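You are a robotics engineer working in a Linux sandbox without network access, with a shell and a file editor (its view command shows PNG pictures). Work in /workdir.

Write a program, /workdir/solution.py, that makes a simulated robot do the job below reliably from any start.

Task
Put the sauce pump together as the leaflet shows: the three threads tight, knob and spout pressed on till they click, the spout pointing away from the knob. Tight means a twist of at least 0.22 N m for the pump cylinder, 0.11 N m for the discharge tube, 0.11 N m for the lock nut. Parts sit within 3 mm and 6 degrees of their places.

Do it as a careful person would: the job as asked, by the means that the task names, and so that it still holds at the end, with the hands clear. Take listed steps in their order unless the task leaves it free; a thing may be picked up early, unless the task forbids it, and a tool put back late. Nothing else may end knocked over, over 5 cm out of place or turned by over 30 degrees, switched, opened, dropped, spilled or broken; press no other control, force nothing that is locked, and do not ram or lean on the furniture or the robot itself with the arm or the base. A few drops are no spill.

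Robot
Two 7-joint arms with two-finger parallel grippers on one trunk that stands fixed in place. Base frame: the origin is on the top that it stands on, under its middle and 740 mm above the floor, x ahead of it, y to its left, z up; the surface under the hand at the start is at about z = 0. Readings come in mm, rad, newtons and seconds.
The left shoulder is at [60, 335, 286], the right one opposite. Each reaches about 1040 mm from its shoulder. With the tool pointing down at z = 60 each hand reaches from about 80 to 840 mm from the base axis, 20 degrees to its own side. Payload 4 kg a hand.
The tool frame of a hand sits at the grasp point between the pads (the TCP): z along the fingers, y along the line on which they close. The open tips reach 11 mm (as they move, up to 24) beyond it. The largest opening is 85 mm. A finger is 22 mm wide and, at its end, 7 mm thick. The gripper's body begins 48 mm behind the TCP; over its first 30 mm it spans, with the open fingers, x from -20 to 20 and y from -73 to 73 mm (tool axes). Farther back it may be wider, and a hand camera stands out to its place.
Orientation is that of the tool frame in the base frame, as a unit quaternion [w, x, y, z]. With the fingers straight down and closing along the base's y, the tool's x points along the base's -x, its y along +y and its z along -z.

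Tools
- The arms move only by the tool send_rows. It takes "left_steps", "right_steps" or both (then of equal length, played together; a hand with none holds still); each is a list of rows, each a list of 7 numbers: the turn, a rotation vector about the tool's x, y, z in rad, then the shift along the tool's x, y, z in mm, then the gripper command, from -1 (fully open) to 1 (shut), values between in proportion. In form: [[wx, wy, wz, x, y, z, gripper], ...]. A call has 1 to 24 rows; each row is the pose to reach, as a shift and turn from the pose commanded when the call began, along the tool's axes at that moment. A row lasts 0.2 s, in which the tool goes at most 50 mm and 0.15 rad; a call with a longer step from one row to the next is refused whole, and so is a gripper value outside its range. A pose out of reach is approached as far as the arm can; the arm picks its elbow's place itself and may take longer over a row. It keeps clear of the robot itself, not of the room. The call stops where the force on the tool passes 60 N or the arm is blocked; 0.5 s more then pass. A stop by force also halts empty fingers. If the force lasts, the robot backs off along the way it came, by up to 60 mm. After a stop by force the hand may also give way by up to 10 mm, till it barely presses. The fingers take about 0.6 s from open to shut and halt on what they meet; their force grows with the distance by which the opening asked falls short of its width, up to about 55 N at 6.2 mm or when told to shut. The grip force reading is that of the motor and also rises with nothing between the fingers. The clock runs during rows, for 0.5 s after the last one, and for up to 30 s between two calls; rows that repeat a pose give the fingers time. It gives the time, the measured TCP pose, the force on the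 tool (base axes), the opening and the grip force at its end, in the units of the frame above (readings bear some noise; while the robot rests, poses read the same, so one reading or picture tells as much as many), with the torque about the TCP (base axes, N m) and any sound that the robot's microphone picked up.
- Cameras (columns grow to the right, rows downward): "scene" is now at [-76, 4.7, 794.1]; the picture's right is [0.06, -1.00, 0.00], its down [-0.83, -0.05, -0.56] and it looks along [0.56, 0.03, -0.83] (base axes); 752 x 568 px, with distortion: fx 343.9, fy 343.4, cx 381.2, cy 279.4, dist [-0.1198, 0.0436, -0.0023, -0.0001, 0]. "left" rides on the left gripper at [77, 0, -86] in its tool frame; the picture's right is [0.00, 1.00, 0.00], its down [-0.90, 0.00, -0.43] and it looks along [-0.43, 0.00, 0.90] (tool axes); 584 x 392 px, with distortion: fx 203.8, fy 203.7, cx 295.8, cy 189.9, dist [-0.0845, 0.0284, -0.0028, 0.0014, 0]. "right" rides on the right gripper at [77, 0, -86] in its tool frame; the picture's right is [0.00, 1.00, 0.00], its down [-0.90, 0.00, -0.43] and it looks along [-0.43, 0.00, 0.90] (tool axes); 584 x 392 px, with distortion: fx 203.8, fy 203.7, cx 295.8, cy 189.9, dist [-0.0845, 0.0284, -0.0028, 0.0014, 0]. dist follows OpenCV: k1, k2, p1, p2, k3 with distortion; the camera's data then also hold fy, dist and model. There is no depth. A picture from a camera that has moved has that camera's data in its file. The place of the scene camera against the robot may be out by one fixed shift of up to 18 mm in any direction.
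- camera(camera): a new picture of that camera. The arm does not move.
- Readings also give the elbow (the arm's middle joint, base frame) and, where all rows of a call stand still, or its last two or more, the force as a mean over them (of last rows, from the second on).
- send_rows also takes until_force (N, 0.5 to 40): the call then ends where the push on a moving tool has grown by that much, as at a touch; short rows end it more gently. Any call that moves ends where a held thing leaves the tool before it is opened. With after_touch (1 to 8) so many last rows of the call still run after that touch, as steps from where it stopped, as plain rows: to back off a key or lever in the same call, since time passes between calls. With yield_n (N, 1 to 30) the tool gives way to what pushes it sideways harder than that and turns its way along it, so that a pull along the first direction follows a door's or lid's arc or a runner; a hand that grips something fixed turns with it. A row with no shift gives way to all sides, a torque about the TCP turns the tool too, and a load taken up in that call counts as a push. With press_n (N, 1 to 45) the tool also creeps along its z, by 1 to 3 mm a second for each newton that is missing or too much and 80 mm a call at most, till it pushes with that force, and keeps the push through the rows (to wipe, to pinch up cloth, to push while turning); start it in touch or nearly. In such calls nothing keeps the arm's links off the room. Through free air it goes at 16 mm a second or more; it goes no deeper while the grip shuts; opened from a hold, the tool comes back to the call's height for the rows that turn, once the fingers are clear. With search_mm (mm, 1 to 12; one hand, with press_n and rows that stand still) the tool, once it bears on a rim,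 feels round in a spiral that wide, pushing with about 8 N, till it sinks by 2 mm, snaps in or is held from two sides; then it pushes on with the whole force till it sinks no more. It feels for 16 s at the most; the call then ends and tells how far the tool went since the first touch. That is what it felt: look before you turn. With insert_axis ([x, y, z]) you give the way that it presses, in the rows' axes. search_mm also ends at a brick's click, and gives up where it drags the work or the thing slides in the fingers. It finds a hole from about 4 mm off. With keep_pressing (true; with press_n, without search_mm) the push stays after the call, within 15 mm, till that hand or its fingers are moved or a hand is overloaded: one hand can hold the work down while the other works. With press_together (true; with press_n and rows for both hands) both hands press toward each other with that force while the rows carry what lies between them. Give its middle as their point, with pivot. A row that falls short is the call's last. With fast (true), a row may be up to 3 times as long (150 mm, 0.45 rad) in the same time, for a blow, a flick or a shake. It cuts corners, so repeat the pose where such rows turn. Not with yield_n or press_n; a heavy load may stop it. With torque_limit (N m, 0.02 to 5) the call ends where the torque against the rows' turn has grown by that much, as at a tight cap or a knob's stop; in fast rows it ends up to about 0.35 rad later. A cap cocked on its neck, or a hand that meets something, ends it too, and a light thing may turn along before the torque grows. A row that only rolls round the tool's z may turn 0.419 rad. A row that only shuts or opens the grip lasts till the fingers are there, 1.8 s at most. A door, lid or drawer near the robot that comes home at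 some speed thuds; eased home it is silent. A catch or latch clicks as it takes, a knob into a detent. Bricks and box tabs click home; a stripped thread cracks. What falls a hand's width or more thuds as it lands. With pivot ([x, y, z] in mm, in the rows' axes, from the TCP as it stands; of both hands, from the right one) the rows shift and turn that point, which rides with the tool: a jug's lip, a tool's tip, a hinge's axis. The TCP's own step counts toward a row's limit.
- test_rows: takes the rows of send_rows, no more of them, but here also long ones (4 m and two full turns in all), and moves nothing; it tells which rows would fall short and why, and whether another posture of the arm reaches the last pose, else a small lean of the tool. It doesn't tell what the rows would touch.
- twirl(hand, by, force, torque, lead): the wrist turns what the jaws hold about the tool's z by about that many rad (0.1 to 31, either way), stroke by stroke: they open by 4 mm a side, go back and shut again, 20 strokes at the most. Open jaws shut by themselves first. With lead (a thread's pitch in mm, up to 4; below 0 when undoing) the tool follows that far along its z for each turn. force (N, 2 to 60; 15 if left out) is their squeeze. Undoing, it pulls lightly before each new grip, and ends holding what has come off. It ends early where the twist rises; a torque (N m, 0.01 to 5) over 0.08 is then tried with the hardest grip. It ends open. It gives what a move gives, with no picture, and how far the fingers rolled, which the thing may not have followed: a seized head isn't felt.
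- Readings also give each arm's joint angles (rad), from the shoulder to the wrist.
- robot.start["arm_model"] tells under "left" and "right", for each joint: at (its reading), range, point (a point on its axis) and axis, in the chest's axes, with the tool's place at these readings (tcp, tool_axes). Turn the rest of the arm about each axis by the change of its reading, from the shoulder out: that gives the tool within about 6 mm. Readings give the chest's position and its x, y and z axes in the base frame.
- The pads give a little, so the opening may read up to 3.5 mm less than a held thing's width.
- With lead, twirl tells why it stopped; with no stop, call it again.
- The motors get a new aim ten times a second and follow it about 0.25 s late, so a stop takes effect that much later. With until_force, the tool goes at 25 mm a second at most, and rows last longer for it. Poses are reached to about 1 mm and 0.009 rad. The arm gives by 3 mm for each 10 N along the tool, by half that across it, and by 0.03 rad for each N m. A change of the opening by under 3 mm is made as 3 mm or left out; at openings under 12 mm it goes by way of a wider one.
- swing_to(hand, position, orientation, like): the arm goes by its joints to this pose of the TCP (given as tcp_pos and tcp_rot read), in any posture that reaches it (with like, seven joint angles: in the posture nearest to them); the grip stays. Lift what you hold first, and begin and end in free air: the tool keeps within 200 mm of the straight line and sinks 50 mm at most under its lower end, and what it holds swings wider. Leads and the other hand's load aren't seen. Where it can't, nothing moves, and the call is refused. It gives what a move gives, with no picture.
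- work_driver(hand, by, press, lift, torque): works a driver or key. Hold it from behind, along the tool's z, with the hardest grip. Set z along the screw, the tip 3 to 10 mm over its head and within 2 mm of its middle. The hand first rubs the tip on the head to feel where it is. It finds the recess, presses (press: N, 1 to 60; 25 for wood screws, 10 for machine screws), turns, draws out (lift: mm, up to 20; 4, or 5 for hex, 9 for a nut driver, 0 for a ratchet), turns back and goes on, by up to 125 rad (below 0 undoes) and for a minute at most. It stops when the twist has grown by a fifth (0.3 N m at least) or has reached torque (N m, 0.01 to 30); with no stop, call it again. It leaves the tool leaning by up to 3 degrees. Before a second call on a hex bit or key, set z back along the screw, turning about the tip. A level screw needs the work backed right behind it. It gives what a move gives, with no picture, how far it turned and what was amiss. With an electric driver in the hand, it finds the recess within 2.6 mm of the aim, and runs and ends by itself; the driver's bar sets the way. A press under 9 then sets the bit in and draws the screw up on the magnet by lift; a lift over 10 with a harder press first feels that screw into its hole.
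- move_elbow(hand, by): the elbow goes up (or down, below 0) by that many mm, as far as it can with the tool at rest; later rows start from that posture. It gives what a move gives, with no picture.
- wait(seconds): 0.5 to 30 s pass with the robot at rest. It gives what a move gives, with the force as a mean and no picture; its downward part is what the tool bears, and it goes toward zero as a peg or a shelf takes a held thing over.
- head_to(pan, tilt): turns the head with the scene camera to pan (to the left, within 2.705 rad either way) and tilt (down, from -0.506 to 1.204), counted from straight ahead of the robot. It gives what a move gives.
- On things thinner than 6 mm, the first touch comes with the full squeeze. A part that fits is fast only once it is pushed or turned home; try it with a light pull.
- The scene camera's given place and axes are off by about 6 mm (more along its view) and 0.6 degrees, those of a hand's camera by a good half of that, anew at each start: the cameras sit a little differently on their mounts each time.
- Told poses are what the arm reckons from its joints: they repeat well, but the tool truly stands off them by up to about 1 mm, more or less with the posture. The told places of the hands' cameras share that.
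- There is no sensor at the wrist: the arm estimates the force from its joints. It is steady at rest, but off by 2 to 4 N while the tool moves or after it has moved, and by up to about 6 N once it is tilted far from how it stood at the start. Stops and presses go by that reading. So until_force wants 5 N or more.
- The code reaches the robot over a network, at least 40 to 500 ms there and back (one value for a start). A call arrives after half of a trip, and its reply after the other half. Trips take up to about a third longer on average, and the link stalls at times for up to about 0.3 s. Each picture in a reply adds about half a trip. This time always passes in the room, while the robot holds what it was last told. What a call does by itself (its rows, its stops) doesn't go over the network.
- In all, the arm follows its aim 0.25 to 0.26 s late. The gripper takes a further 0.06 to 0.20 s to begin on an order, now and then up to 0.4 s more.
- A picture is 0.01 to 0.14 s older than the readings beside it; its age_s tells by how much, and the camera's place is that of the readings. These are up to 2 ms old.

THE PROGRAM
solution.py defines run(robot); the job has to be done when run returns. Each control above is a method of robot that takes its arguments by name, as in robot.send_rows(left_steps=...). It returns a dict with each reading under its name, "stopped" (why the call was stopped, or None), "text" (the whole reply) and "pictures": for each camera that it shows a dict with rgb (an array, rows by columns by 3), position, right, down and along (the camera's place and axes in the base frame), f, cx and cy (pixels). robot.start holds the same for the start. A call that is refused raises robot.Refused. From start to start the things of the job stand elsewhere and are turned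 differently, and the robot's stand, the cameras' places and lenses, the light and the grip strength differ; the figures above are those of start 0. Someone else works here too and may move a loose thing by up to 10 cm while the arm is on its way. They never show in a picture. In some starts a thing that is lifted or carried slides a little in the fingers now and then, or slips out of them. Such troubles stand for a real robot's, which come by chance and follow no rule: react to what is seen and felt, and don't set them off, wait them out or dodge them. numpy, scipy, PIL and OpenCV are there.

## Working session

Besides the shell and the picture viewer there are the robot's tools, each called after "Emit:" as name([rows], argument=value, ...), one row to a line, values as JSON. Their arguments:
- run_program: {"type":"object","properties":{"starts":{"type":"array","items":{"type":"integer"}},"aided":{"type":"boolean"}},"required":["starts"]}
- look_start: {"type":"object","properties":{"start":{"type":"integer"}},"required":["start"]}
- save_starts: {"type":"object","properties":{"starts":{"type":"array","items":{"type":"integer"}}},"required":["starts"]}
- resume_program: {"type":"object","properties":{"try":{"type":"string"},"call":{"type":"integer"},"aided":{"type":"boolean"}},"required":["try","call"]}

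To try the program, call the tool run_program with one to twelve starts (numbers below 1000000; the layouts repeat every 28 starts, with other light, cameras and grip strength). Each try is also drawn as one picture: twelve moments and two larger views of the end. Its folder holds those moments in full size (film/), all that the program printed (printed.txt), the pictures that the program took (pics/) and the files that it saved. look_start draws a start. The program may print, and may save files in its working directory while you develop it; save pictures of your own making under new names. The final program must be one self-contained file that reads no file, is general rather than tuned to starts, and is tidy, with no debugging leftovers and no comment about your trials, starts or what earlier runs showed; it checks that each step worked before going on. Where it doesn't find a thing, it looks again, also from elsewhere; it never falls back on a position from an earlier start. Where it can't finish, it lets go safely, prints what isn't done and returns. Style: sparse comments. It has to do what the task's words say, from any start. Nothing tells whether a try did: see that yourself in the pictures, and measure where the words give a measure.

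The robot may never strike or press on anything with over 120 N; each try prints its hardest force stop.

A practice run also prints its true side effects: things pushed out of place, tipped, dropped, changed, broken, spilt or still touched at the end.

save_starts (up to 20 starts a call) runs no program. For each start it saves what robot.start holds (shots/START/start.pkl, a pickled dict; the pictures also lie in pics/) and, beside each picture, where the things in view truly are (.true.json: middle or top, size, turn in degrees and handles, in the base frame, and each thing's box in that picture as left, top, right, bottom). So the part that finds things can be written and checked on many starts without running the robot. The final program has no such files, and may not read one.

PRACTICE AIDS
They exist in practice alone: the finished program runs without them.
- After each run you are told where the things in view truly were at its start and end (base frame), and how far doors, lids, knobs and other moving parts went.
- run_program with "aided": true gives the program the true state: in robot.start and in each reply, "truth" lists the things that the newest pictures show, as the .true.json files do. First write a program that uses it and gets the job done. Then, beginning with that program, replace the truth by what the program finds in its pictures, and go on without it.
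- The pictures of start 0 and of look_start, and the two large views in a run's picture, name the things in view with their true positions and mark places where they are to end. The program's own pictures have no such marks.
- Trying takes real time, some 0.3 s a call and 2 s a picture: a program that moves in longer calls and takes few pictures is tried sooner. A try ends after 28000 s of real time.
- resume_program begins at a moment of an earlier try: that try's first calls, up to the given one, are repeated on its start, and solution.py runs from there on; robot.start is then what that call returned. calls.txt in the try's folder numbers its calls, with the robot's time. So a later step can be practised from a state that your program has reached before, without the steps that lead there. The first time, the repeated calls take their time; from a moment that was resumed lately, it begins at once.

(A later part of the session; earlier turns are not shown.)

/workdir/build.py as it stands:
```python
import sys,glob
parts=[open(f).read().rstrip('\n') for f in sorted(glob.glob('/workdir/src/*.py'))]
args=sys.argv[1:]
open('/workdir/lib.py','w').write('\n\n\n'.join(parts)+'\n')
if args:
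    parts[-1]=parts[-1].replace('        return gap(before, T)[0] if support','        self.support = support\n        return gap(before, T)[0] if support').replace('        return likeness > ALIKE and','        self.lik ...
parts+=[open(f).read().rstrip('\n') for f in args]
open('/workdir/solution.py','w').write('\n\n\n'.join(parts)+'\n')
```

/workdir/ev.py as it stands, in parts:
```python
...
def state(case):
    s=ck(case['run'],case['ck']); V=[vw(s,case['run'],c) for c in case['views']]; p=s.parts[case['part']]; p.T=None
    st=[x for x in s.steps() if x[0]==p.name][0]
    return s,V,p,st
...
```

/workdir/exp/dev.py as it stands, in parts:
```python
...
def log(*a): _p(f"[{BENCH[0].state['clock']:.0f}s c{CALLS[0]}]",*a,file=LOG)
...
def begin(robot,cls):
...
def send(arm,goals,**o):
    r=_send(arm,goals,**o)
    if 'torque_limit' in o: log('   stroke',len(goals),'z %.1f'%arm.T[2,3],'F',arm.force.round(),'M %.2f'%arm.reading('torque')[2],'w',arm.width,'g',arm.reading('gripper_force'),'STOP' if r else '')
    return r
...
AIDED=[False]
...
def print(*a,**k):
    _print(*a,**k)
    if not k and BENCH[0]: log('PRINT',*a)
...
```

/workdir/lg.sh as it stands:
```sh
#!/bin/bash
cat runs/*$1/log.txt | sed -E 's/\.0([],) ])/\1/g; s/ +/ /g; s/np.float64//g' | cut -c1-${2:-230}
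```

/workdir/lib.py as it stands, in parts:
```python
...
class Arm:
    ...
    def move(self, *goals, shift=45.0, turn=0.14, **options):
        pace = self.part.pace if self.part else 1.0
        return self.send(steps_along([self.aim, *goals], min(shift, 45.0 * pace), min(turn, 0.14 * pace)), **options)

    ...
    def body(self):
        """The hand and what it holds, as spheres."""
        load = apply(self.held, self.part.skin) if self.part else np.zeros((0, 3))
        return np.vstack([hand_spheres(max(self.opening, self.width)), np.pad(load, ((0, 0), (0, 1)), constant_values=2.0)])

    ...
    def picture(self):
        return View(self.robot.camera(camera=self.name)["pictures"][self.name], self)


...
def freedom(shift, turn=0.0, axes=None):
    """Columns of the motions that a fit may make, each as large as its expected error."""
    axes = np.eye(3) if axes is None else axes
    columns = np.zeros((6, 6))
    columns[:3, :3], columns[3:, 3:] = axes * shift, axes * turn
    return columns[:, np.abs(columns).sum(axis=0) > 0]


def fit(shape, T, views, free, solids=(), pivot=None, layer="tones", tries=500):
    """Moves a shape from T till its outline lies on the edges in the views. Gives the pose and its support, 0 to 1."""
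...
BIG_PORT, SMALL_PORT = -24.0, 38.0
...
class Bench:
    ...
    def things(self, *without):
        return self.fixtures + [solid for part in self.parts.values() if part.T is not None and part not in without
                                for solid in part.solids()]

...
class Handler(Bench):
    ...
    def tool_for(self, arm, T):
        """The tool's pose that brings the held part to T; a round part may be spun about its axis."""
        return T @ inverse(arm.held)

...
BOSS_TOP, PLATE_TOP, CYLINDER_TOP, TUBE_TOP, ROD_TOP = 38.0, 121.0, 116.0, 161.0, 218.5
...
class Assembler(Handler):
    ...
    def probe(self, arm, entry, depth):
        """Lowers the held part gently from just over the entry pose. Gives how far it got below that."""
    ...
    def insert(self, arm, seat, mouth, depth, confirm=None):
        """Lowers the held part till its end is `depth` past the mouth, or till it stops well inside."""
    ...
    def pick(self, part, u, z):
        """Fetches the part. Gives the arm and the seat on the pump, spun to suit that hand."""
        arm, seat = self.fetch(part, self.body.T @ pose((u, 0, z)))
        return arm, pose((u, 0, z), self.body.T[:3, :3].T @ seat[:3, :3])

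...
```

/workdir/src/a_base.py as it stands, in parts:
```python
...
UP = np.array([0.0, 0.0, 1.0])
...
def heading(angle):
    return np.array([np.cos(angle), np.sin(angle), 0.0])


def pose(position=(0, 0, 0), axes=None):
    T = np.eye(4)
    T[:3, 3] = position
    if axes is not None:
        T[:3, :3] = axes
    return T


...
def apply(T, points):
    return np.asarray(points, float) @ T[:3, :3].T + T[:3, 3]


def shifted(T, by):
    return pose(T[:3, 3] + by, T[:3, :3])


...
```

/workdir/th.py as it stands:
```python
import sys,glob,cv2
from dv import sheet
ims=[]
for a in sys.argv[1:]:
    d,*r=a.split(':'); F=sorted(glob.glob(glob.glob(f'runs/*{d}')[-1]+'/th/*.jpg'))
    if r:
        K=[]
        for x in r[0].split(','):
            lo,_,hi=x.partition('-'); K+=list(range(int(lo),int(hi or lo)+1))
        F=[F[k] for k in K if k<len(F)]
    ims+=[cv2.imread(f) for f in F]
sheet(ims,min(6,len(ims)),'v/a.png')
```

```bash
cd /workdir && ./lg.sh 063_start179 190 | sed -n '4,/checkpoint white ball/p'; ./lg.sh 063_start179 170 | sed -n '/true_plate/p; /checkpoint lock nut/,$p' | grep -v -E "^\[[0-9]+s c[0-9]+\] *$" | head -62
```

```text
[175s c53] === checkpoint bearings
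[175s c53] plan white ball 8.8s right to [192. -30. 16.] t0 w 16 pitch 15 tool tilt 15 -> 15 from [-278.8 -155.9 20. ] t 0.0
[209s c59] examine white ball 0.2s True [-277.8 -154.2 20. ] t 0 like 1.04 th [0]
[217s c64] taken white ball width 16.3/16 now 16.3 grip 17.7
[222s c66] held white ball 0.44 d [-0.31 0.07 -0.1 ] [0. 0. 0.] end [-2.06 0.05 27.25] th 1
[227s c70] plan white ball 3.1s right final w 16 pitch 0 tool tilt 0 -> 0 from [192. -30. 20.] t 0.0
[238s c75] examine white ball 0.4s True [191. -30.2 20. ] t 0 like 0.96 th [2, 3]
[246s c80] taken white ball width 16.3/16 now 16.3 grip 17.7
[252s c83] > send_rows {} stopped in row 23 (right hand): the held thing left the tool; 
[257s c83] ! insert the white ball slipped from the fingers
[257s c83] PRINT white ball: the white ball slipped from the fingers
[266s c89] pump 2.0s sup 0.47 moved 0.5 [-0.5 -0.1] -0.1 [4, 5]
[266s c89] inspect white ball like 0.28 d [ 0.4 -0.2 5.8] rot [-0. -0. -0.] [6, 7] False
[284s c97] search 2.1s 3 views; missing ['white ball']
[355s c126] search 10.2s 10 views; missing ['white ball']
[425s c151] search 9.2s 9 views; missing ['white ball']
[446s c158] search 2.2s 3 views; missing ['white ball']
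[473s c168] search 1.7s 3 views; missing ['white ball']
[473s c168] PRINT white ball: the white ball is not to be found
[473s c168] 
[473s c168] === checkpoint white ball
[1248s c694] true_plate hole [-23.7 -2.9 116. ] 
[1524s c898] true_plate hole [-24.6 -1.1 116. ] 
[1524s c898] === checkpoint lock nut
[1524s c898] plan guide bush 2.8s right final w 28 pitch 25 tool tilt 26 -> 25 from [-161.8 80.2 19.7] t 1.2
[1538s c903] examine guide bush 1.1s True [-162. 80.2 19.5] t 0 like 1.12 th [94, 95]
[1547s c909] taken guide bush width 28.1/28 now 28.1 grip 18.6
[1593s c920] pump 0.3s sup 0.54 moved 0.3 [-0.4 0.7] -5.1 [96, 97]
[1595s c921] STAGED DROP guide bush 70
[1597s c923] ! insert staged drop
[1597s c923] PRINT guide bush: staged drop
[1617s c933] search 3.6s 3 views; missing []
[1617s c933] plan guide bush 1.4s right final w 28 pitch 25 tool tilt 25 -> 25 from [ 8.3 11.4 129.7] t 0.5
[1631s c938] examine guide bush 0.3s True [ 8.2 11.6 128.8] t 1.4 like 1.15 th [98, 99]
[1639s c944] taken guide bush width 28.1/28 now 28.1 grip 18.5
[1683s c954] pump 0.4s sup 0.55 moved 0.2 [-0.2 0.6] -5 [100, 101]
[1683s c954] held guide bush 0.59 d [-0.32 -0.14 0.19] [-0. 1.2 0. ] end [ 4.34 -0.23 31.56] th 102
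[1683s c954] mouth off (tool) [-0.59 -0.09 0.27] [103]
[1699s c963] probe guide bush sunk 90.4/88.5 end [-25.2 -0.1 128.1] F [ 3. -3. 1.] 
[1705s c970] probe guide bush sunk 0.3/2.5 end [-24.5 -1.8 121. ] F [ 2. -3. 2.] 
[1712s c977] probe guide bush sunk 0.8/2.5 end [-26. -1.8 120.6] F [ 2. -1. 5.] 
[1719s c984] probe guide bush sunk 0.6/2.5 end [-25.8 -2.2 120.7] F [ 3. -2. -1.] 
[1726s c991] probe guide bush sunk 0.8/2.5 end [-24.4 -2.3 120.5] F [ 1. -2. -0.] 
[1732s c998] probe guide bush sunk 1.5/2.5 end [-24.3 -1.7 119.9] F [ 0. -2. 4.] 
[1744s c1004] pump 0.8s sup 0.49 moved 0.8 [-0.5 -0.1] -4.3 [104, 105]
[1744s c1004] inspect guide bush like 0.96 d [-0. 0.3 3.9] rot [-0. -0. -0.] [106, 107] True
[1744s c1004] PRINT guide bush: the guide bush would not go down to its seat
[1752s c1011] pump 1.2s sup 0.61 moved 0.2 [-0.4 -0.1] -4.5 [108, 109, 110]
[1760s c1015] pump 0.9s sup 0.48 moved 0.3 [-0.5 -0.4] -4.2 [111, 112]
[1760s c1015] inspect guide bush like 0.94 d [0.2 0.3 5.2] rot [0.1 0. 0. ] [113, 114] True
[1778s c1028] probe guide bush sunk 1.5/2.5 end [-24.5 -0.9 119.9] F [ 1. -2. 4.] 
[1790s c1034] pump 0.6s sup 0.52 moved 0.2 [-0.4 -0.2] -4.3 [115, 116]
[1790s c1034] inspect guide bush like 0.99 d [-0.1 0.3 4.1] rot [ 0.2 -0. 0. ] [117, 118] True
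[1790s c1034] PRINT guide bush: the guide bush would not go down to its seat
[1796s c1041] pump 1.2s sup 0.62 moved 0.2 [-0.4 0. ] -4.5 [119, 120, 121]
[1805s c1045] pump 2.6s sup 0.44 moved 0.5 [-0.8 -0.1] -3.9 [122, 123]
[1805s c1045] inspect guide bush like 0.89 d [0. 0.6 3.3] rot [-0. -0.1 -0. ] [124, 125] True
[1824s c1057] probe guide bush sunk 2.8/2.5 end [-23.5 -0.2 118.5] F [ 4. -1. 2.] 
[1836s c1063] pump 0.6s sup 0.53 moved 0.8 [-0.1 -0.2] -4.3 [126, 127]
[1836s c1063] inspect guide bush like 0.97 d [0.1 0.2 3.8] rot [ 0.1 -0. 0. ] [128, 129] True
[1836s c1063] PRINT guide bush: the guide bush would not go down to its seat
[1843s c1070] pump 0.9s sup 0.63 moved 0.3 [-0.2 0.1] -4.5 [130, 131, 132]
[1851s c1074] pump 0.6s sup 0.47 moved 0.3 [-0.3 -0.2] -4.2 [133, 134]
[1851s c1074] inspect guide bush like 0.94 d [0. 0.3 3.9] rot [ 0. -0.1 0. ] [135, 136] True
[1868s c1086] probe guide bush sunk 2.4/2.5 end [-24.8 -0.6 118.9] F [ 1. -1. 3.] 
[1880s c1092] pump 0.9s sup 0.54 moved 0.2 [-0.2 -0. ] -4.5 [137, 138]
[1880s c1092] inspect guide bush like 0.91 d [0.1 0.2 3.5] rot [0.1 0. 0. ] [139, 140] True
[1880s c1092] PRINT guide bush: the guide bush would not go down to its seat
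[1887s c1099] pump 1.0s sup 0.63 moved 0.1 [-0.3 -0.1] -4.5 [141, 142, 143]
[1895s c1103] pump 0.7s sup 0.52 moved 0.2 [-0.2 -0.2] -4.3 [144, 145]
[1895s c1103] inspect guide bush like 0.93 d [0. 0.2 4. ] rot [ 0.4 -0.1 0. ] [146, 147] True
[1912s c1116] probe guide bush sunk 2.1/2.5 end [-24.8 -0.4 119.2] F [ 1. -1. 3.] 
[1924s c1122] pump 1.0s sup 0.52 moved 0.3 [-0.2 0.1] -4.6 [148, 149]
[1924s c1122] inspect guide bush like 0.90 d [0.2 0.3 3.6] rot [ 0. -0. -0.] [150, 151] True
[1924s c1122] PRINT guide bush: the guide bush would not go down to its seat
[1933s c1129] pump 1.3s sup 0.61 moved 0 [-0.1 0.1] -4.7 [152, 153, 154]
[1942s c1133] pump 1.0s sup 0.54 moved 0.1 [-0.2 0.2] -4.6 [155, 156]
[1942s c1133] inspect guide bush like 0.95 d [0. 0.2 3.8] rot [ 0.2 -0. 0. ] [157, 158] True
[1959s c1144] probe guide bush sunk 2.7/2.5 end [-25.1 -0.7 118.9] F [ 1. -1. 3.] 
[1971s c1150] pump 1.1s sup 0.55 moved 0.2 [-0.1 0.4] -5.2 [159, 160]
[1971s c1150] inspect guide bush like 1.01 d [0.2 0.1 5.2] rot [0.1 0. 0. ] [161, 162] True
[1971s c1150] PRINT guide bush: the guide bush would not go down to its seat
[1980s c1157] pump 1.4s sup 0.62 moved 0.4 [-0.1 0.7] -5.7 [163, 164, 165]
```

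```bash
cd /workdir && export OMP_NUM_THREADS=1 OPENBLAS_NUM_THREADS=1 && python3 build.py exp/dev.py exp/x7.py && python3 th.py 063_start179:4-7,98-99,102,106-107,113-114,150 && ls runs/063_start179/vw | sort -n | awk -F. '$1>80 && $1<170' | tr '\n' ' '
```

```text
82.pkl 87.pkl 89.pkl 93.pkl 95.pkl 97.pkl 102.pkl 106.pkl 108.pkl 110.pkl 116.pkl 118.pkl 120.pkl 122.pkl 124.pkl 126.pkl 131.pkl 133.pkl 135.pkl 141.pkl 143.pkl 145.pkl 147.pkl 149.pkl 151.pkl 154.pkl 156.pkl 158.pkl 164.pkl 166.pkl 168.pkl 
```

View /workdir/v/a.png

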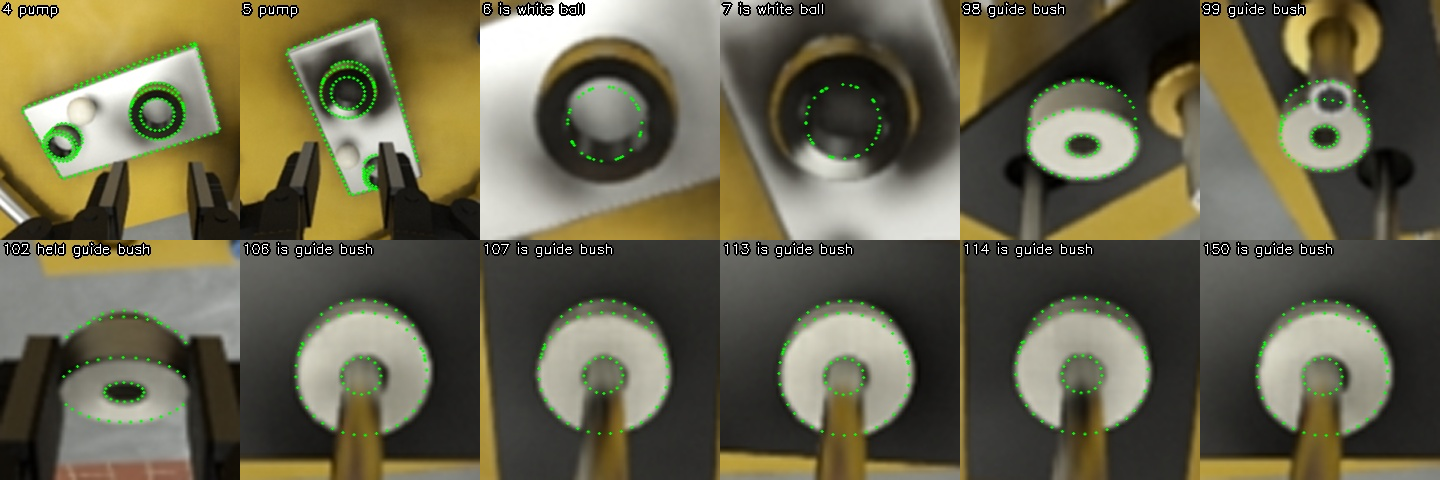

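```bash
cd /workdir && for r in runs/063_*; do echo "${r:14} $(grep -h -E 'true_plate|swivel bridge' $r/log.txt | sed 's/\[[0-9]*s c[0-9]*\] //; s/true_plate hole//; s/116\.[0-9 ]*//; s/swivel bridge plate/sw/' | tr '\n' ' ' | tr -s ' ') | $(grep -h 'probe guide' $r/log.txt | sed -E 's/.*sunk ([-0-9.]+).*/\1/' | tr '\n' ' ') | $(grep -h 'inspect guide' $r/log.txt | sed -E 's/.* d \[ *[-0-9.]+ +[-0-9.]+ +([-0-9.]+).*/\1/' | head -4| tr '\n' ' ')"; done; ./lg.sh 063_start174 150 | grep -E "probe guide|held guide" | sed 's/probe guide bush//'; ./lg.sh 063_start182 170 | sed -n '/checkpoint blue ball/,/checkpoint seal/p' | grep -v -E "pump |search|mouth" 
```

```text
174  [-24.1 -2.3 ] [-24.6 -1.7 ]  | -0.2 89.7 0.5 0.6 0.7 0.5 0.7 0.9 1.2 0.7 0.6 0.6 0.5 0.8 1.0 0.7 0.9 0.5 1.7 3.1  | 4. 5.5 0.1 
176  [-25.1 -2. ] [-25.2 0.7 ]  | 90.6 3.7  | -0.1 
179  [-23.7 -2.9 ] [-24.6 -1.1 ]  | 90.4 0.3 0.8 0.6 0.8 1.5 1.5 2.8 2.4 2.1 2.7 3.1  | 3.9 5.2 4.1 3.3 
181 sw -1.5 [-23.1 -2.3 ] [-25.2 0.5 ]  | 89.4 3.0  | 1. 
182  [-23.9 -1.8 ] [-25. -0.1 ]  | 89.8 0.1 0.4 0.2 3.3  | 0.8 
184  [-23.8 -2.5 ] [-25.3 0.5 ]  | 89.5 4.0  | 0.4 
187  [-22.9 -2.9 ] [-23.4 0.4 ]  | 90.2 3.6  | 2.1 
188  [-23.4 -2.2 ] [-23.5 -1.8 ]  | 89.8 0.3 0.2 0.5 0.3 3.8  | 2. 
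189  [-23.5 -1.8 ] [-24.5 -1. ]  | 89.8 3.8  | 0.7 
190  [-24. -2.2 ] [-23.6 -2.4 ]  | 90.5 4.6  | 1.2 
193  [-23.8 -2.2 ] [-24.4 -0. ]  | 89.7 0.7 3.6  | 0.8 
194  [-23.8 -2.6 ] [-24.8 -0. ]  | 90.9 2.9  | 0.6 
[1648s c966] held guide bush 0.59 d [-0.6 -0.16 0.2 ] [ 0.1 -0.1 -0. ] end [ 3.97 -0.15 31.26] th 112
[1656s c973]  sunk -0.2/88.5 end [-24.7 -0. 218.6] F [ 2. -1. 2.] 
[1670s c982]  sunk 89.7/88.5 end [-24.5 1.4 128.8] F [ 1. -0. 2.] 
[1673s c986]  sunk 0.5/2.5 end [-24.7 -0.5 121.1] F [3. 0. 1.] 
[1680s c993]  sunk 0.6/2.5 end [-24.6 1.3 121. ] F [-0. 2. 2.] 
[1686s c1000]  sunk 0.7/2.5 end [-25.6 -0.2 120.9] F [0. 1. 1.] 
[1689s c1003]  sunk 0.5/2.5 end [-25.5 -1.4 121.1] F [0. 2. 5.] 
[1695s c1010]  sunk 0.7/2.5 end [-23.8 -2.3 121. ] F [3. 1. 2.] 
[1702s c1017]  sunk 0.9/2.5 end [-23.2 -1.4 120.8] F [0. 3. 4.] 
[1708s c1024]  sunk 1.2/2.5 end [-23.3 0.3 120.5] F [2. 1. 2.] 
[1714s c1031]  sunk 0.7/2.5 end [-23.8 2.5 121. ] F [2. 2. 1.] 
[1721s c1038]  sunk 0.6/2.5 end [-26.1 1.3 121. ] F [4. 1. 1.] 
[1725s c1042]  sunk 0.6/2.5 end [-26.8 0.3 121. ] F [2. 1. 2.] 
[1728s c1045]  sunk 0.5/2.5 end [-26.5 -1.2 121.1] F [1. 2. 2.] 
[1734s c1052]  sunk 0.8/2.5 end [-26.1 -3.4 120.8] F [2. 0. 2.] 
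[1741s c1059]  sunk 1.0/2.5 end [-24.5 -3.5 120.7] F [1. 0. 5.] 
[1747s c1066]  sunk 0.7/2.5 end [-22.3 -3.6 120.9] F [2. 1. 3.] 
[1753s c1073]  sunk 0.9/2.5 end [-21.1 -1.6 120.8] F [2. 1. 5.] 
[1760s c1080]  sunk 0.5/2.5 end [-21.1 0.6 121.1] F [ 1. -1. 1.] 
[1766s c1087]  sunk 1.7/2.5 end [-22.8 0.5 119.9] F [2. 2. 2.] 
[1868s c1126]  sunk 3.1/2.5 end [-24.5 -2.2 118.1] F [-1. -0. 2.] 
[301s c116] === checkpoint blue ball
[301s c116] plan seal 0.5s right final w 45 pitch 0 tool tilt 0 -> 0 from [-130.3 -105.4 23. ] t 0.3
[311s c121] examine seal 0.4s True [-129.1 -105.1 22.5] t 0 like 1.12 th [20, 21]
[319s c127] held seal 0.58 d [0.06 0.1 0.02] [-0. -0.1 0. ] end [ 0.06 0.1 15.17] th 22
[319s c127] taken seal width 43.2/45 now 43.2 grip 0.4
[362s c138] STAGED DROP seal 8
[364s c140] ! insert staged drop
[364s c140] PRINT seal: staged drop
[376s c149] plan seal 2.0s right to [-132. 6. 16.] t0 w 8.7 pitch 14 tool tilt 4 -> 14 from [ 6.3 3.9 33.9] t 18.2
[392s c154] examine seal 0.5s True [ 7. 4.4 35.5] t 19.1 like 1.09 th [25, 26]
[401s c161] ! take the fingers missed the seal
[401s c161] PRINT seal: the fingers missed the seal
[427s c175] plan seal 1.5s right to [-132. 6. 16.] t0 w 8.7 pitch 14 tool tilt 35 -> 14 from [ 1.6 5.2 34.6] t 20.5
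[438s c180] examine seal 0.6s True [ 3.3 5.5 35.8] t 20.7 like 0.91 th [30, 31]
[447s c187] ! take the fingers missed the seal
[447s c187] PRINT seal: the fingers missed the seal
[469s c201] plan seal 2.0s right to [-132. 6. 16.] t0 w 8.7 pitch 14 tool tilt 4 -> 14 from [ 6.3 7.4 33.8] t 18.7
[483s c206] examine seal 0.5s True [ 6.6 7.6 34.6] t 17.5 like 1.06 th [35, 36]
[491s c212] taken seal width 8.4/8.7 now 8.4 grip 25.5
[498s c215] held seal 0.66 d [-0.52 0.52 -0.16] [-0.2 -1.1 0.2] end [-1.52 18.04 26.05] th 37
[503s c219] plan seal 0.4s right final w 45 pitch 0 tool tilt 0 -> 0 from [-132. 6. 14.5] t 0.0
[512s c224] examine seal 0.5s True [-132.3 5.5 14.5] t 0 like 1.08 th [38, 39]
[519s c229] held seal 0.10 d [ 0.04 -0.19 10.24] [-0. 0.1 -0. ] end [ 0.52 -0.2 33.39] th 40
[522s c231] plan seal 0.4s right final w 45 pitch 0 tool tilt 0 -> 0 from [-132.3 5.5 14.5] t 0.0
[531s c236] examine seal 0.5s True [-132.1 5.7 14.5] t 0 like 0.89 th [41, 42]
[540s c243] held seal 0.07 d [0.05 0.42 0. ] [-0. -0. -0.] end [-0.38 0.42 23.55] th 43
[542s c245] plan seal 0.4s right final w 45 pitch 0 tool tilt 0 -> 0 from [-132.1 5.7 14.5] t 0.0
[552s c250] examine seal 0.4s True [-132.2 5.9 14.5] t 0 like 1.13 th [44, 45]
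[560s c256] held seal 0.10 d [ 0.05 -0.25 9.46] [-0. 0.1 0. ] end [-0.24 -0.27 32.5 ] th 46
[562s c258] plan seal 0.4s right final w 45 pitch 0 tool tilt 0 -> 0 from [-132.2 5.9 14.5] t 0.0
[572s c263] examine seal 0.4s True [-132.1 5.6 14.5] t 0 like 1.03 th [47, 48]
[580s c270] held seal 0.27 d [ 0.36 -0.27 19.17] [ 0. 0.9 -0. ] end [ 1.05 -0.28 42.01] th 49
[580s c270] taken seal width 44.4/45 now 44.4 grip 0.1
[612s c279] held seal 0.07 d [ 0.18 -0.64 -0.01] [ 0.1 0.5 -0. ] end [ 1.25 -0.92 42. ] th 52
[612s c279] ! insert the seal is no longer between the fingers
[612s c279] PRINT seal: the seal is no longer between the fingers
[623s c288] plan seal 0.4s right final w 45 pitch 0 tool tilt 3 -> 0 from [-131.8 6.7 15.7] t 2.8
[634s c293] examine seal 0.4s True [-132.1 6.8 14.5] t 0 like 1.10 th [53, 54]
[641s c299] held seal 0.07 d [ 0.04 -0.3 -0. ] [ 0. 0. -0.] end [ 0.34 -0.31 23.54] th 55
[644s c301] plan seal 0.5s right final w 45 pitch 0 tool tilt 0 -> 0 from [-132.1 6.8 14.5] t 0.0
[654s c306] examine seal 0.4s True [-131.9 6.1 14.5] t 0 like 1.11 th [56, 57]
[662s c313] held seal 0.07 d [0.14 0.09 0.01] [ 0. -0.1 -0. ] end [-0.15 0.05 23.25] th 58
[665s c315] plan seal 0.4s right final w 45 pitch 0 tool tilt 0 -> 0 from [-131.9 6.1 14.5] t 0.0
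[674s c320] examine seal 0.5s True [-132.5 5.6 14.5] t 0 like 1.00 th [59, 60]
[682s c327] held seal 0.06 d [ 0.12 -0.13 -0. ] [ 0. -0.2 0. ] end [-0.39 -0.16 23.04] th 61
[685s c329] plan seal 0.5s right final w 45 pitch 0 tool tilt 0 -> 0 from [-132.5 5.6 14.5] t 0.0
[695s c334] examine seal 0.4s True [-132.1 6.1 14.5] t 0 like 1.14 th [62, 63]
[702s c340] held seal 0.10 d [ 0.04 -0.57 10.19] [-0. 0.1 0. ] end [-0.17 -0.56 33.53] th 64
[705s c342] plan seal 0.5s right final w 45 pitch 0 tool tilt 0 -> 0 from [-132.1 6.1 14.5] t 0.0
[714s c347] examine seal 0.5s True [-132. 7.3 14.5] t 0 like 1.09 th [65, 66]
[723s c354] held seal 0.55 d [-0.48 0.14 0. ] [-0. -0. 0.] end [-0.13 0.11 23.24] th 67
[723s c354] taken seal width 44.4/45 now 44.8 grip 0.8
[756s c363] held seal 0.06 d [ 0.23 -0.14 0. ] [ 0. -0.3 -0. ] end [ 0.09 -0.03 23.25] th 70
[756s c363] ! insert the seal is no longer between the fingers
[756s c363] PRINT seal: the seal is no longer between the fingers
[767s c369] inspect seal like 0.37 d [-0.5 0.6 3.4] rot [0.1 0.2 0. ] [73, 74] False
[776s c376] PRINT seal: the seal is not on the pump
[799s c390] plan seal 0.7s right to [-132. 6. 16.] t0 w 8.7 pitch 0 tool tilt 3 -> 0 from [-131.6 5.8 15. ] t 2.7
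[810s c395] examine seal 0.5s True [-132. 6. 14.5] t 0 like 1.13 th [78, 79]
[817s c400] taken seal width 9.2/8.7 now 9.2 grip 24.5
[820s c402] held seal 0.62 d [-0.1 -0.37 0.01] [-0. -0.5 -0. ] end [ -0.17 -17.87 25.55] th 80
[824s c406] plan seal 0.4s right final w 45 pitch 0 tool tilt 0 -> 0 from [-132. 6. 14.5] t 0.0
[834s c411] examine seal 0.5s True [-131.2 5.2 14.5] t 0 like 0.98 th [81, 82]
[842s c418] held seal 0.57 d [-0.31 0.15 0.01] [-0.1 -0.3 -0. ] end [ 0.13 0.11 22.85] th 83
[842s c418] taken seal width 44.4/45 now 44.4 grip 1.3
[866s c425] held seal 0.10 d [-0.11 -0.79 -0.01] [ 0. -0.4 -0. ] end [ 0. -0.68 22.84] th 86
[866s c425] ! insert the seal is no longer between the fingers
[866s c425] PRINT seal: the seal is no longer between the fingers
[1015s c488] plan seal 1.1s left to [96. 54. 16.] t0 w 45 pitch 0 tool tilt 32 -> 0 from [-13.5 12.3 35.7] t 32.4
[1036s c493] examine seal 0.4s False [-13.6 13.1 34.5] t 23.1 like 1.04 th [87, 88]
[1036s c493] plan seal 1.3s left to [96. 54. 16.] t0 w 45 pitch 0 tool tilt 23 -> 0 from [-13.6 13.1 34.5] t 23.1
[1045s c498] examine seal 0.5s True [-13.4 12.4 35.2] t 23.7 like 0.88 th [89, 90]
[1052s c504] held seal 0.42 d [-0.61 0.18 -0.29] [ 0.2 1.2 -0. ] end [-1.36 0.2 22.78] th 91
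[1052s c504] taken seal width 43.6/45 now 43.6 grip 0.2
[1058s c506] held seal 0.47 d [-0.46 -0.31 -0.05] [ 0.2 -1.4 0. ] end [-1.88 -0.12 22.73] th 92
[1063s c510] plan seal 0.6s left final w 45 pitch 0 tool tilt 0 -> 0 from [96. 54. 14.5] t 0.0
[1071s c515] examine seal 0.4s True [95.8 51.3 14.5] t 0 like 1.01 th [93, 94]
[1080s c522] held seal 0.50 d [-0.48 0.04 -0.01] [ 0.1 -0.3 -0. ] end [-0.95 0.01 23.03] th 95
[1080s c522] taken seal width 44.4/45 now 44.4 grip 0.2
[1101s c529] held seal 0.52 d [-0.4 0.06 0.01] [-0. 0.2 0. ] end [-1.34 0.08 23.05] th 98
[1101s c529] held seal 0.52 d [-0.28 -0. 0.02] [-0. 0. 0.] end [-1.62 0.08 23.06] th 99
[1108s c535] probe seal sunk 4.5/3 end [-22.8 -0.5 33.5] F [2. 0. 2.] 
[1119s c541] inspect seal like 1.09 d [ 0.4 0.1 -1.7] rot [ 0.2 -0.2 0. ] [103, 104] True
[1119s c541] 
[1119s c541] === checkpoint seal
```

```bash
cd /workdir && cat > exp/x8.py <<'E'
def run(robot):
    s,fresh=begin(robot,Assembler); P=s.parts; AIDED[0]=False
    part=P['guide bush']; u=BIG_PORT; mouth=PLATE_TOP; low=118.5
    try:
        arm, seat = s.pick(part, u, low)
        s.insert(arm, seat, ROD_TOP, ROD_TOP - mouth - 9)
        T=arm.T@arm.held; plate=s.plate
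        seen, _ = fit(plate.shape, plate.T, [arm.picture()], freedom((2, 2, 1), (0, 0, 0.02)), s.things(plate))
        place = apply(seen, (u, 0, plate.height)); entry=s.tool_for(arm,pose(place,T[:3,:3]))
        def rel(): return (s.body.T[:3,:3].T@(arm.T[:3,3]-entry[:3,3])).round(1)
        def tru():
            L={t['name']:t for t in s.robot.camera(camera=arm.name).get('truth') or []}
            return [(n[-5:],L[n]['centre'],L[n]['yaw']) for n in ('guide bush','bridge plate') if n in L]
        for k in range(16):
            off=(2.0,3.0,1.2,2.5)[k%4]*heading(k*2.4); how=('tool','own')[k//8]
            E=shifted(entry,off); t0=s.state['clock']
            sunk=s.probe(arm,E,2.5); a=rel()
            if sunk>2.25: log('TRIAL',k,'direct',a)
            elif how=='tool':
                arm.aim=arm.T
                arm.send([arm.aim],press_n=8.0,search_mm=4.0,insert_axis=(-arm.T[2,:3]).tolist())
                log('TRIAL',k,how,a,'->',rel(),'F',arm.force,'%.0fs'%(s.state['clock']-t0),tru())
            else:
                base=shifted(arm.T,-1.8*UP); n=0
                ang=np.sqrt(np.arange(1,150))*2.9; pts=[0.11*x*heading(x) for x in ang]
                for i in range(0,len(pts),8):
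                    arm.send([shifted(base,p) for p in pts[i:i+8]]); n+=1
                    if base[2,3]+1.8-arm.T[2,3]>1.0: break
                b=rel(); arm.move(shifted(arm.T,-3*UP),shift=1.2,until_force=5.5)
                log('TRIAL',k,how,a,'->',b,rel(),n,'F',arm.force,'%.0fs'%(s.state['clock']-t0),tru())
            arm.move(shifted(arm.T,UP*(entry[2,3]+4-arm.T[2,3])),shift=4.0)
    except Exception: log(traceback.format_exc()); print(traceback.format_exc()[-200:])
E
python3 build.py exp/dev.py exp/x8.py; sed -n '897,899p' runs/063_start179/calls.txt; grep "checkpoint lock nut" runs/063_start179/log.txt runs/063_start174/log.txt
```

```text
897 1524.4 s send_rows
898 1524.5 s camera
899 1529.9 s send_rows
runs/063_start179/log.txt:[1524s c898] === checkpoint lock nut
runs/063_start174/log.txt:[1587s c942] === checkpoint lock nut
```

Emit:
resume_program(try="063_start179", call=898, aided=true)

```text
start 179: the program ran to its end; ended at 1749 s after 142 calls; force stops 0; side effects: sp bush is still touched; picture: runs/064_start179/film.png
truly, at the start (base frame, mm): large valve ball middle [810.0, -97.0, 20.0], turned 72.0 degrees; small valve ball middle [460.0, -89.0, 19.0], turned 151.0 degrees; cylinder seal middle [671.0, -28.0, 23.0], turned 135.0 degrees; plunger middle [707.0, -200.0, 96.0], turned -23.0 degrees; bridge plate middle [455.0, 230.0, 24.0], turned 135.0 degrees; guide bush middle [562.0, -182.0, 20.0], turned 95.0 degrees; gauging collar middle [772.0, -108.0, 22.0], turned 135.0 degrees; gauging collar middle [726.0, -154.0, 22.0], turned 135.0 degrees; return spring middle [603.0, -131.0, 37.0], turned -29.0 degrees; spring washer middle [536.0, 106.0, 24.0], turned 135.0 degrees; pump cylinder middle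 [505.0, -118.0, 32.0], turned 112.0 degrees; discharge tube middle [414.0, 49.0, 25.0], turned -14.0 degrees; lock nut middle [350.0, 20.0, 18.0], turned -80.0 degrees; pump knob middle [645.0, 96.0, 28.0], turned 64.0 degrees; pump spout middle [238.0, 106.0, 15.0], turned 123.0 degrees; sauce pump leaflet middle [304.0, -224.0, 133.0], turned 126.0 degrees
truly, at the end (base frame, mm): large valve ball middle [362.0, -125.0, 8.0], turned 47.0 degrees; small valve ball middle [486.0, 20.0, 33.0], turned 169.0 degrees; cylinder seal middle [521.0, -30.0, 28.0], turned 170.0 degrees; plunger middle [520.0, -33.0, 134.0], turned 19.0 degrees; bridge plate middle [509.0, -11.0, 119.0], turned 128.0 degrees; guide bush middle [519.0, -33.0, 132.0], turned 107.0 degrees; gauging collar middle [726.0, -154.0, 22.0], turned 135.0 degrees; return spring middle [603.0, -131.0, 37.0], turned -29.0 degrees; spring washer middle [537.0, 106.0, 24.0], turned 135.0 degrees; pump cylinder middle [522.0, -30.0, 73.0], turned 46.0 degrees; discharge tube middle [485.0, 20.0, 94.0], turned -85.0 degrees; lock nut middle [485.0, 20.0, 127.0], turned -162.0 degrees; pump knob middle [645.0, 97.0, 28.0], turned 64.0 degrees; pump spout middle [238.0, 107.0, 15.0], turned 123.0 degrees; pump body middle [507.0, -11.0, 25.0], turned 126.0 degrees; pump drying board middle [537.0, 22.0, 13.0], turned 135.0 degrees
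checkpoint (0.4236067977499521, '/workdir/runs/063_start179/ck_898.pkl')
```

```bash
cd /workdir; ./lg.sh 064_start179 | grep -E "TRIAL|>|Trace" | head -60; cat exp/x8.py; wc -l src/*.py
```

```text
[1524s c898] plan guide bush 3.2s right final w 28 pitch 25 tool tilt 26 -> 25 from [-161.8 80.2 19.7] t 1.2
[1613s c935] > send_rows {'press_n': 8, 'search_mm': 4, 'insert_axis': [0.4037515639857864, -0.0041799709724237855, 0.9148591161603521]} the right tool went since the first touch: [-1.8, -3.6, -3.7]
[1630s c936] TRIAL 0 tool [-1.4 -1.8 0.1] -> [-2.8 1.9 -3.6] F [3.6 0.1 8.4] 24s [(' bush', [521, -32, 126], 92), ('plate', [508, -12, 119], 126)]
[1638s c944] > send_rows {'press_n': 8, 'search_mm': 4, 'insert_axis': [0.401621741003125, -0.00924196499685706, 0.9157590093668834]} the right tool went since the first touch: [0.6, 4.6, -3.3]
[1655s c945] TRIAL 1 tool [ 3. -0.3 -0.3] -> [ 6.2 -3.7 -3.7] F [-0.4 -3.5 8.7] 23s [(' bush', [519, -24, 129], 107), ('plate', [511, -9, 119], 131)]
[1662s c952] TRIAL 2 direct [-1.2 0.4 -3.3]
[1669s c959] TRIAL 3 direct [ 0.2 -3.4 -3.5]
[1676s c966] TRIAL 4 direct [ 1.4 2.7 -3.4]
[1683s c973] TRIAL 5 direct [-3.5 -0.6 -3.5]
[1690s c980] TRIAL 6 direct [ 1.8 -0.8 -3.2]
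[1696s c987] TRIAL 7 direct [-0.9 1.5 -3.4]
[1703s c994] TRIAL 8 direct [-0.2 -1.2 -3.5]
[1710s c1001] TRIAL 9 direct [ 2.4 1.3 -3.4]
[1717s c1008] TRIAL 10 direct [-1. 0.5 -3.6]
[1724s c1015] TRIAL 11 direct [ 1.1 -2.7 -3.6]
[1728s c1018] TRIAL 12 direct [-0.3 2. -3.6]
[1735s c1025] TRIAL 13 direct [-1.7 -1.6 -3.4]
[1741s c1032] TRIAL 14 direct [ 1.5 -0. -3.3]
[1748s c1039] TRIAL 15 direct [-2.5 1.4 -3.7]
def run(robot):
    s,fresh=begin(robot,Assembler); P=s.parts; AIDED[0]=False
    part=P['guide bush']; u=BIG_PORT; mouth=PLATE_TOP; low=118.5
    try:
        arm, seat = s.pick(part, u, low)
        s.insert(arm, seat, ROD_TOP, ROD_TOP - mouth - 9)
        T=arm.T@arm.held; plate=s.plate
        seen, _ = fit(plate.shape, plate.T, [arm.picture()], freedom((2, 2, 1), (0, 0, 0.02)), s.things(plate))
        place = apply(seen, (u, 0, plate.height)); entry=s.tool_for(arm,pose(place,T[:3,:3]))
        def rel(): return (s.body.T[:3,:3].T@(arm.T[:3,3]-entry[:3,3])).round(1)
        def tru():
            L={t['name']:t for t in s.robot.camera(camera=arm.name).get('truth') or []}
            return [(n[-5:],L[n]['centre'],L[n]['yaw']) for n in ('guide bush','bridge plate') if n in L]
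        for k in range(16):
            off=(2.0,3.0,1.2,2.5)[k%4]*heading(k*2.4); how=('tool','own')[k//8]
            E=shifted(entry,off); t0=s.state['clock']
            sunk=s.probe(arm,E,2.5); a=rel()
            if sunk>2.25: log('TRIAL',k,'direct',a)
            elif how=='tool':
                arm.aim=arm.T
                arm.send([arm.aim],press_n=8.0,search_mm=4.0,insert_axis=(-arm.T[2,:3]).tolist())
                log('TRIAL',k,how,a,'->',rel(),'F',arm.force,'%.0fs'%(s.state['clock']-t0),tru())
            else:
                base=shifted(arm.T,-1.8*UP); n=0
                ang=np.sqrt(np.arange(1,150))*2.9; pts=[0.11*x*heading(x) for x in ang]
                for i in range(0,len(pts),8):
                    arm.send([shifted(base,p) for p in pts[i:i+8]]); n+=1
                    if base[2,3]+1.8-arm.T[2,3]>1.0: break
                b=rel(); arm.move(shifted(arm.T,-3*UP),shift=1.2,until_force=5.5)
                log('TRIAL',k,how,a,'->',b,rel(),n,'F',arm.force,'%.0fs'%(s.state['clock']-t0),tru())
            arm.move(shifted(arm.T,UP*(entry[2,3]+4-arm.T[2,3])),shift=4.0)
    except Exception: log(traceback.format_exc()); print(traceback.format_exc()[-200:])
    77 src/a_base.py
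    77 src/b_kin.py
   109 src/c_collide.py
   252 src/d_arm.py
   118 src/e_shapes.py
   247 src/f_vision.py
   214 src/g_parts.py
   228 src/h_search.py
   241 src/i_bench.py
   298 src/j_handling.py
   544 src/k_steps.py
  2405 total
```

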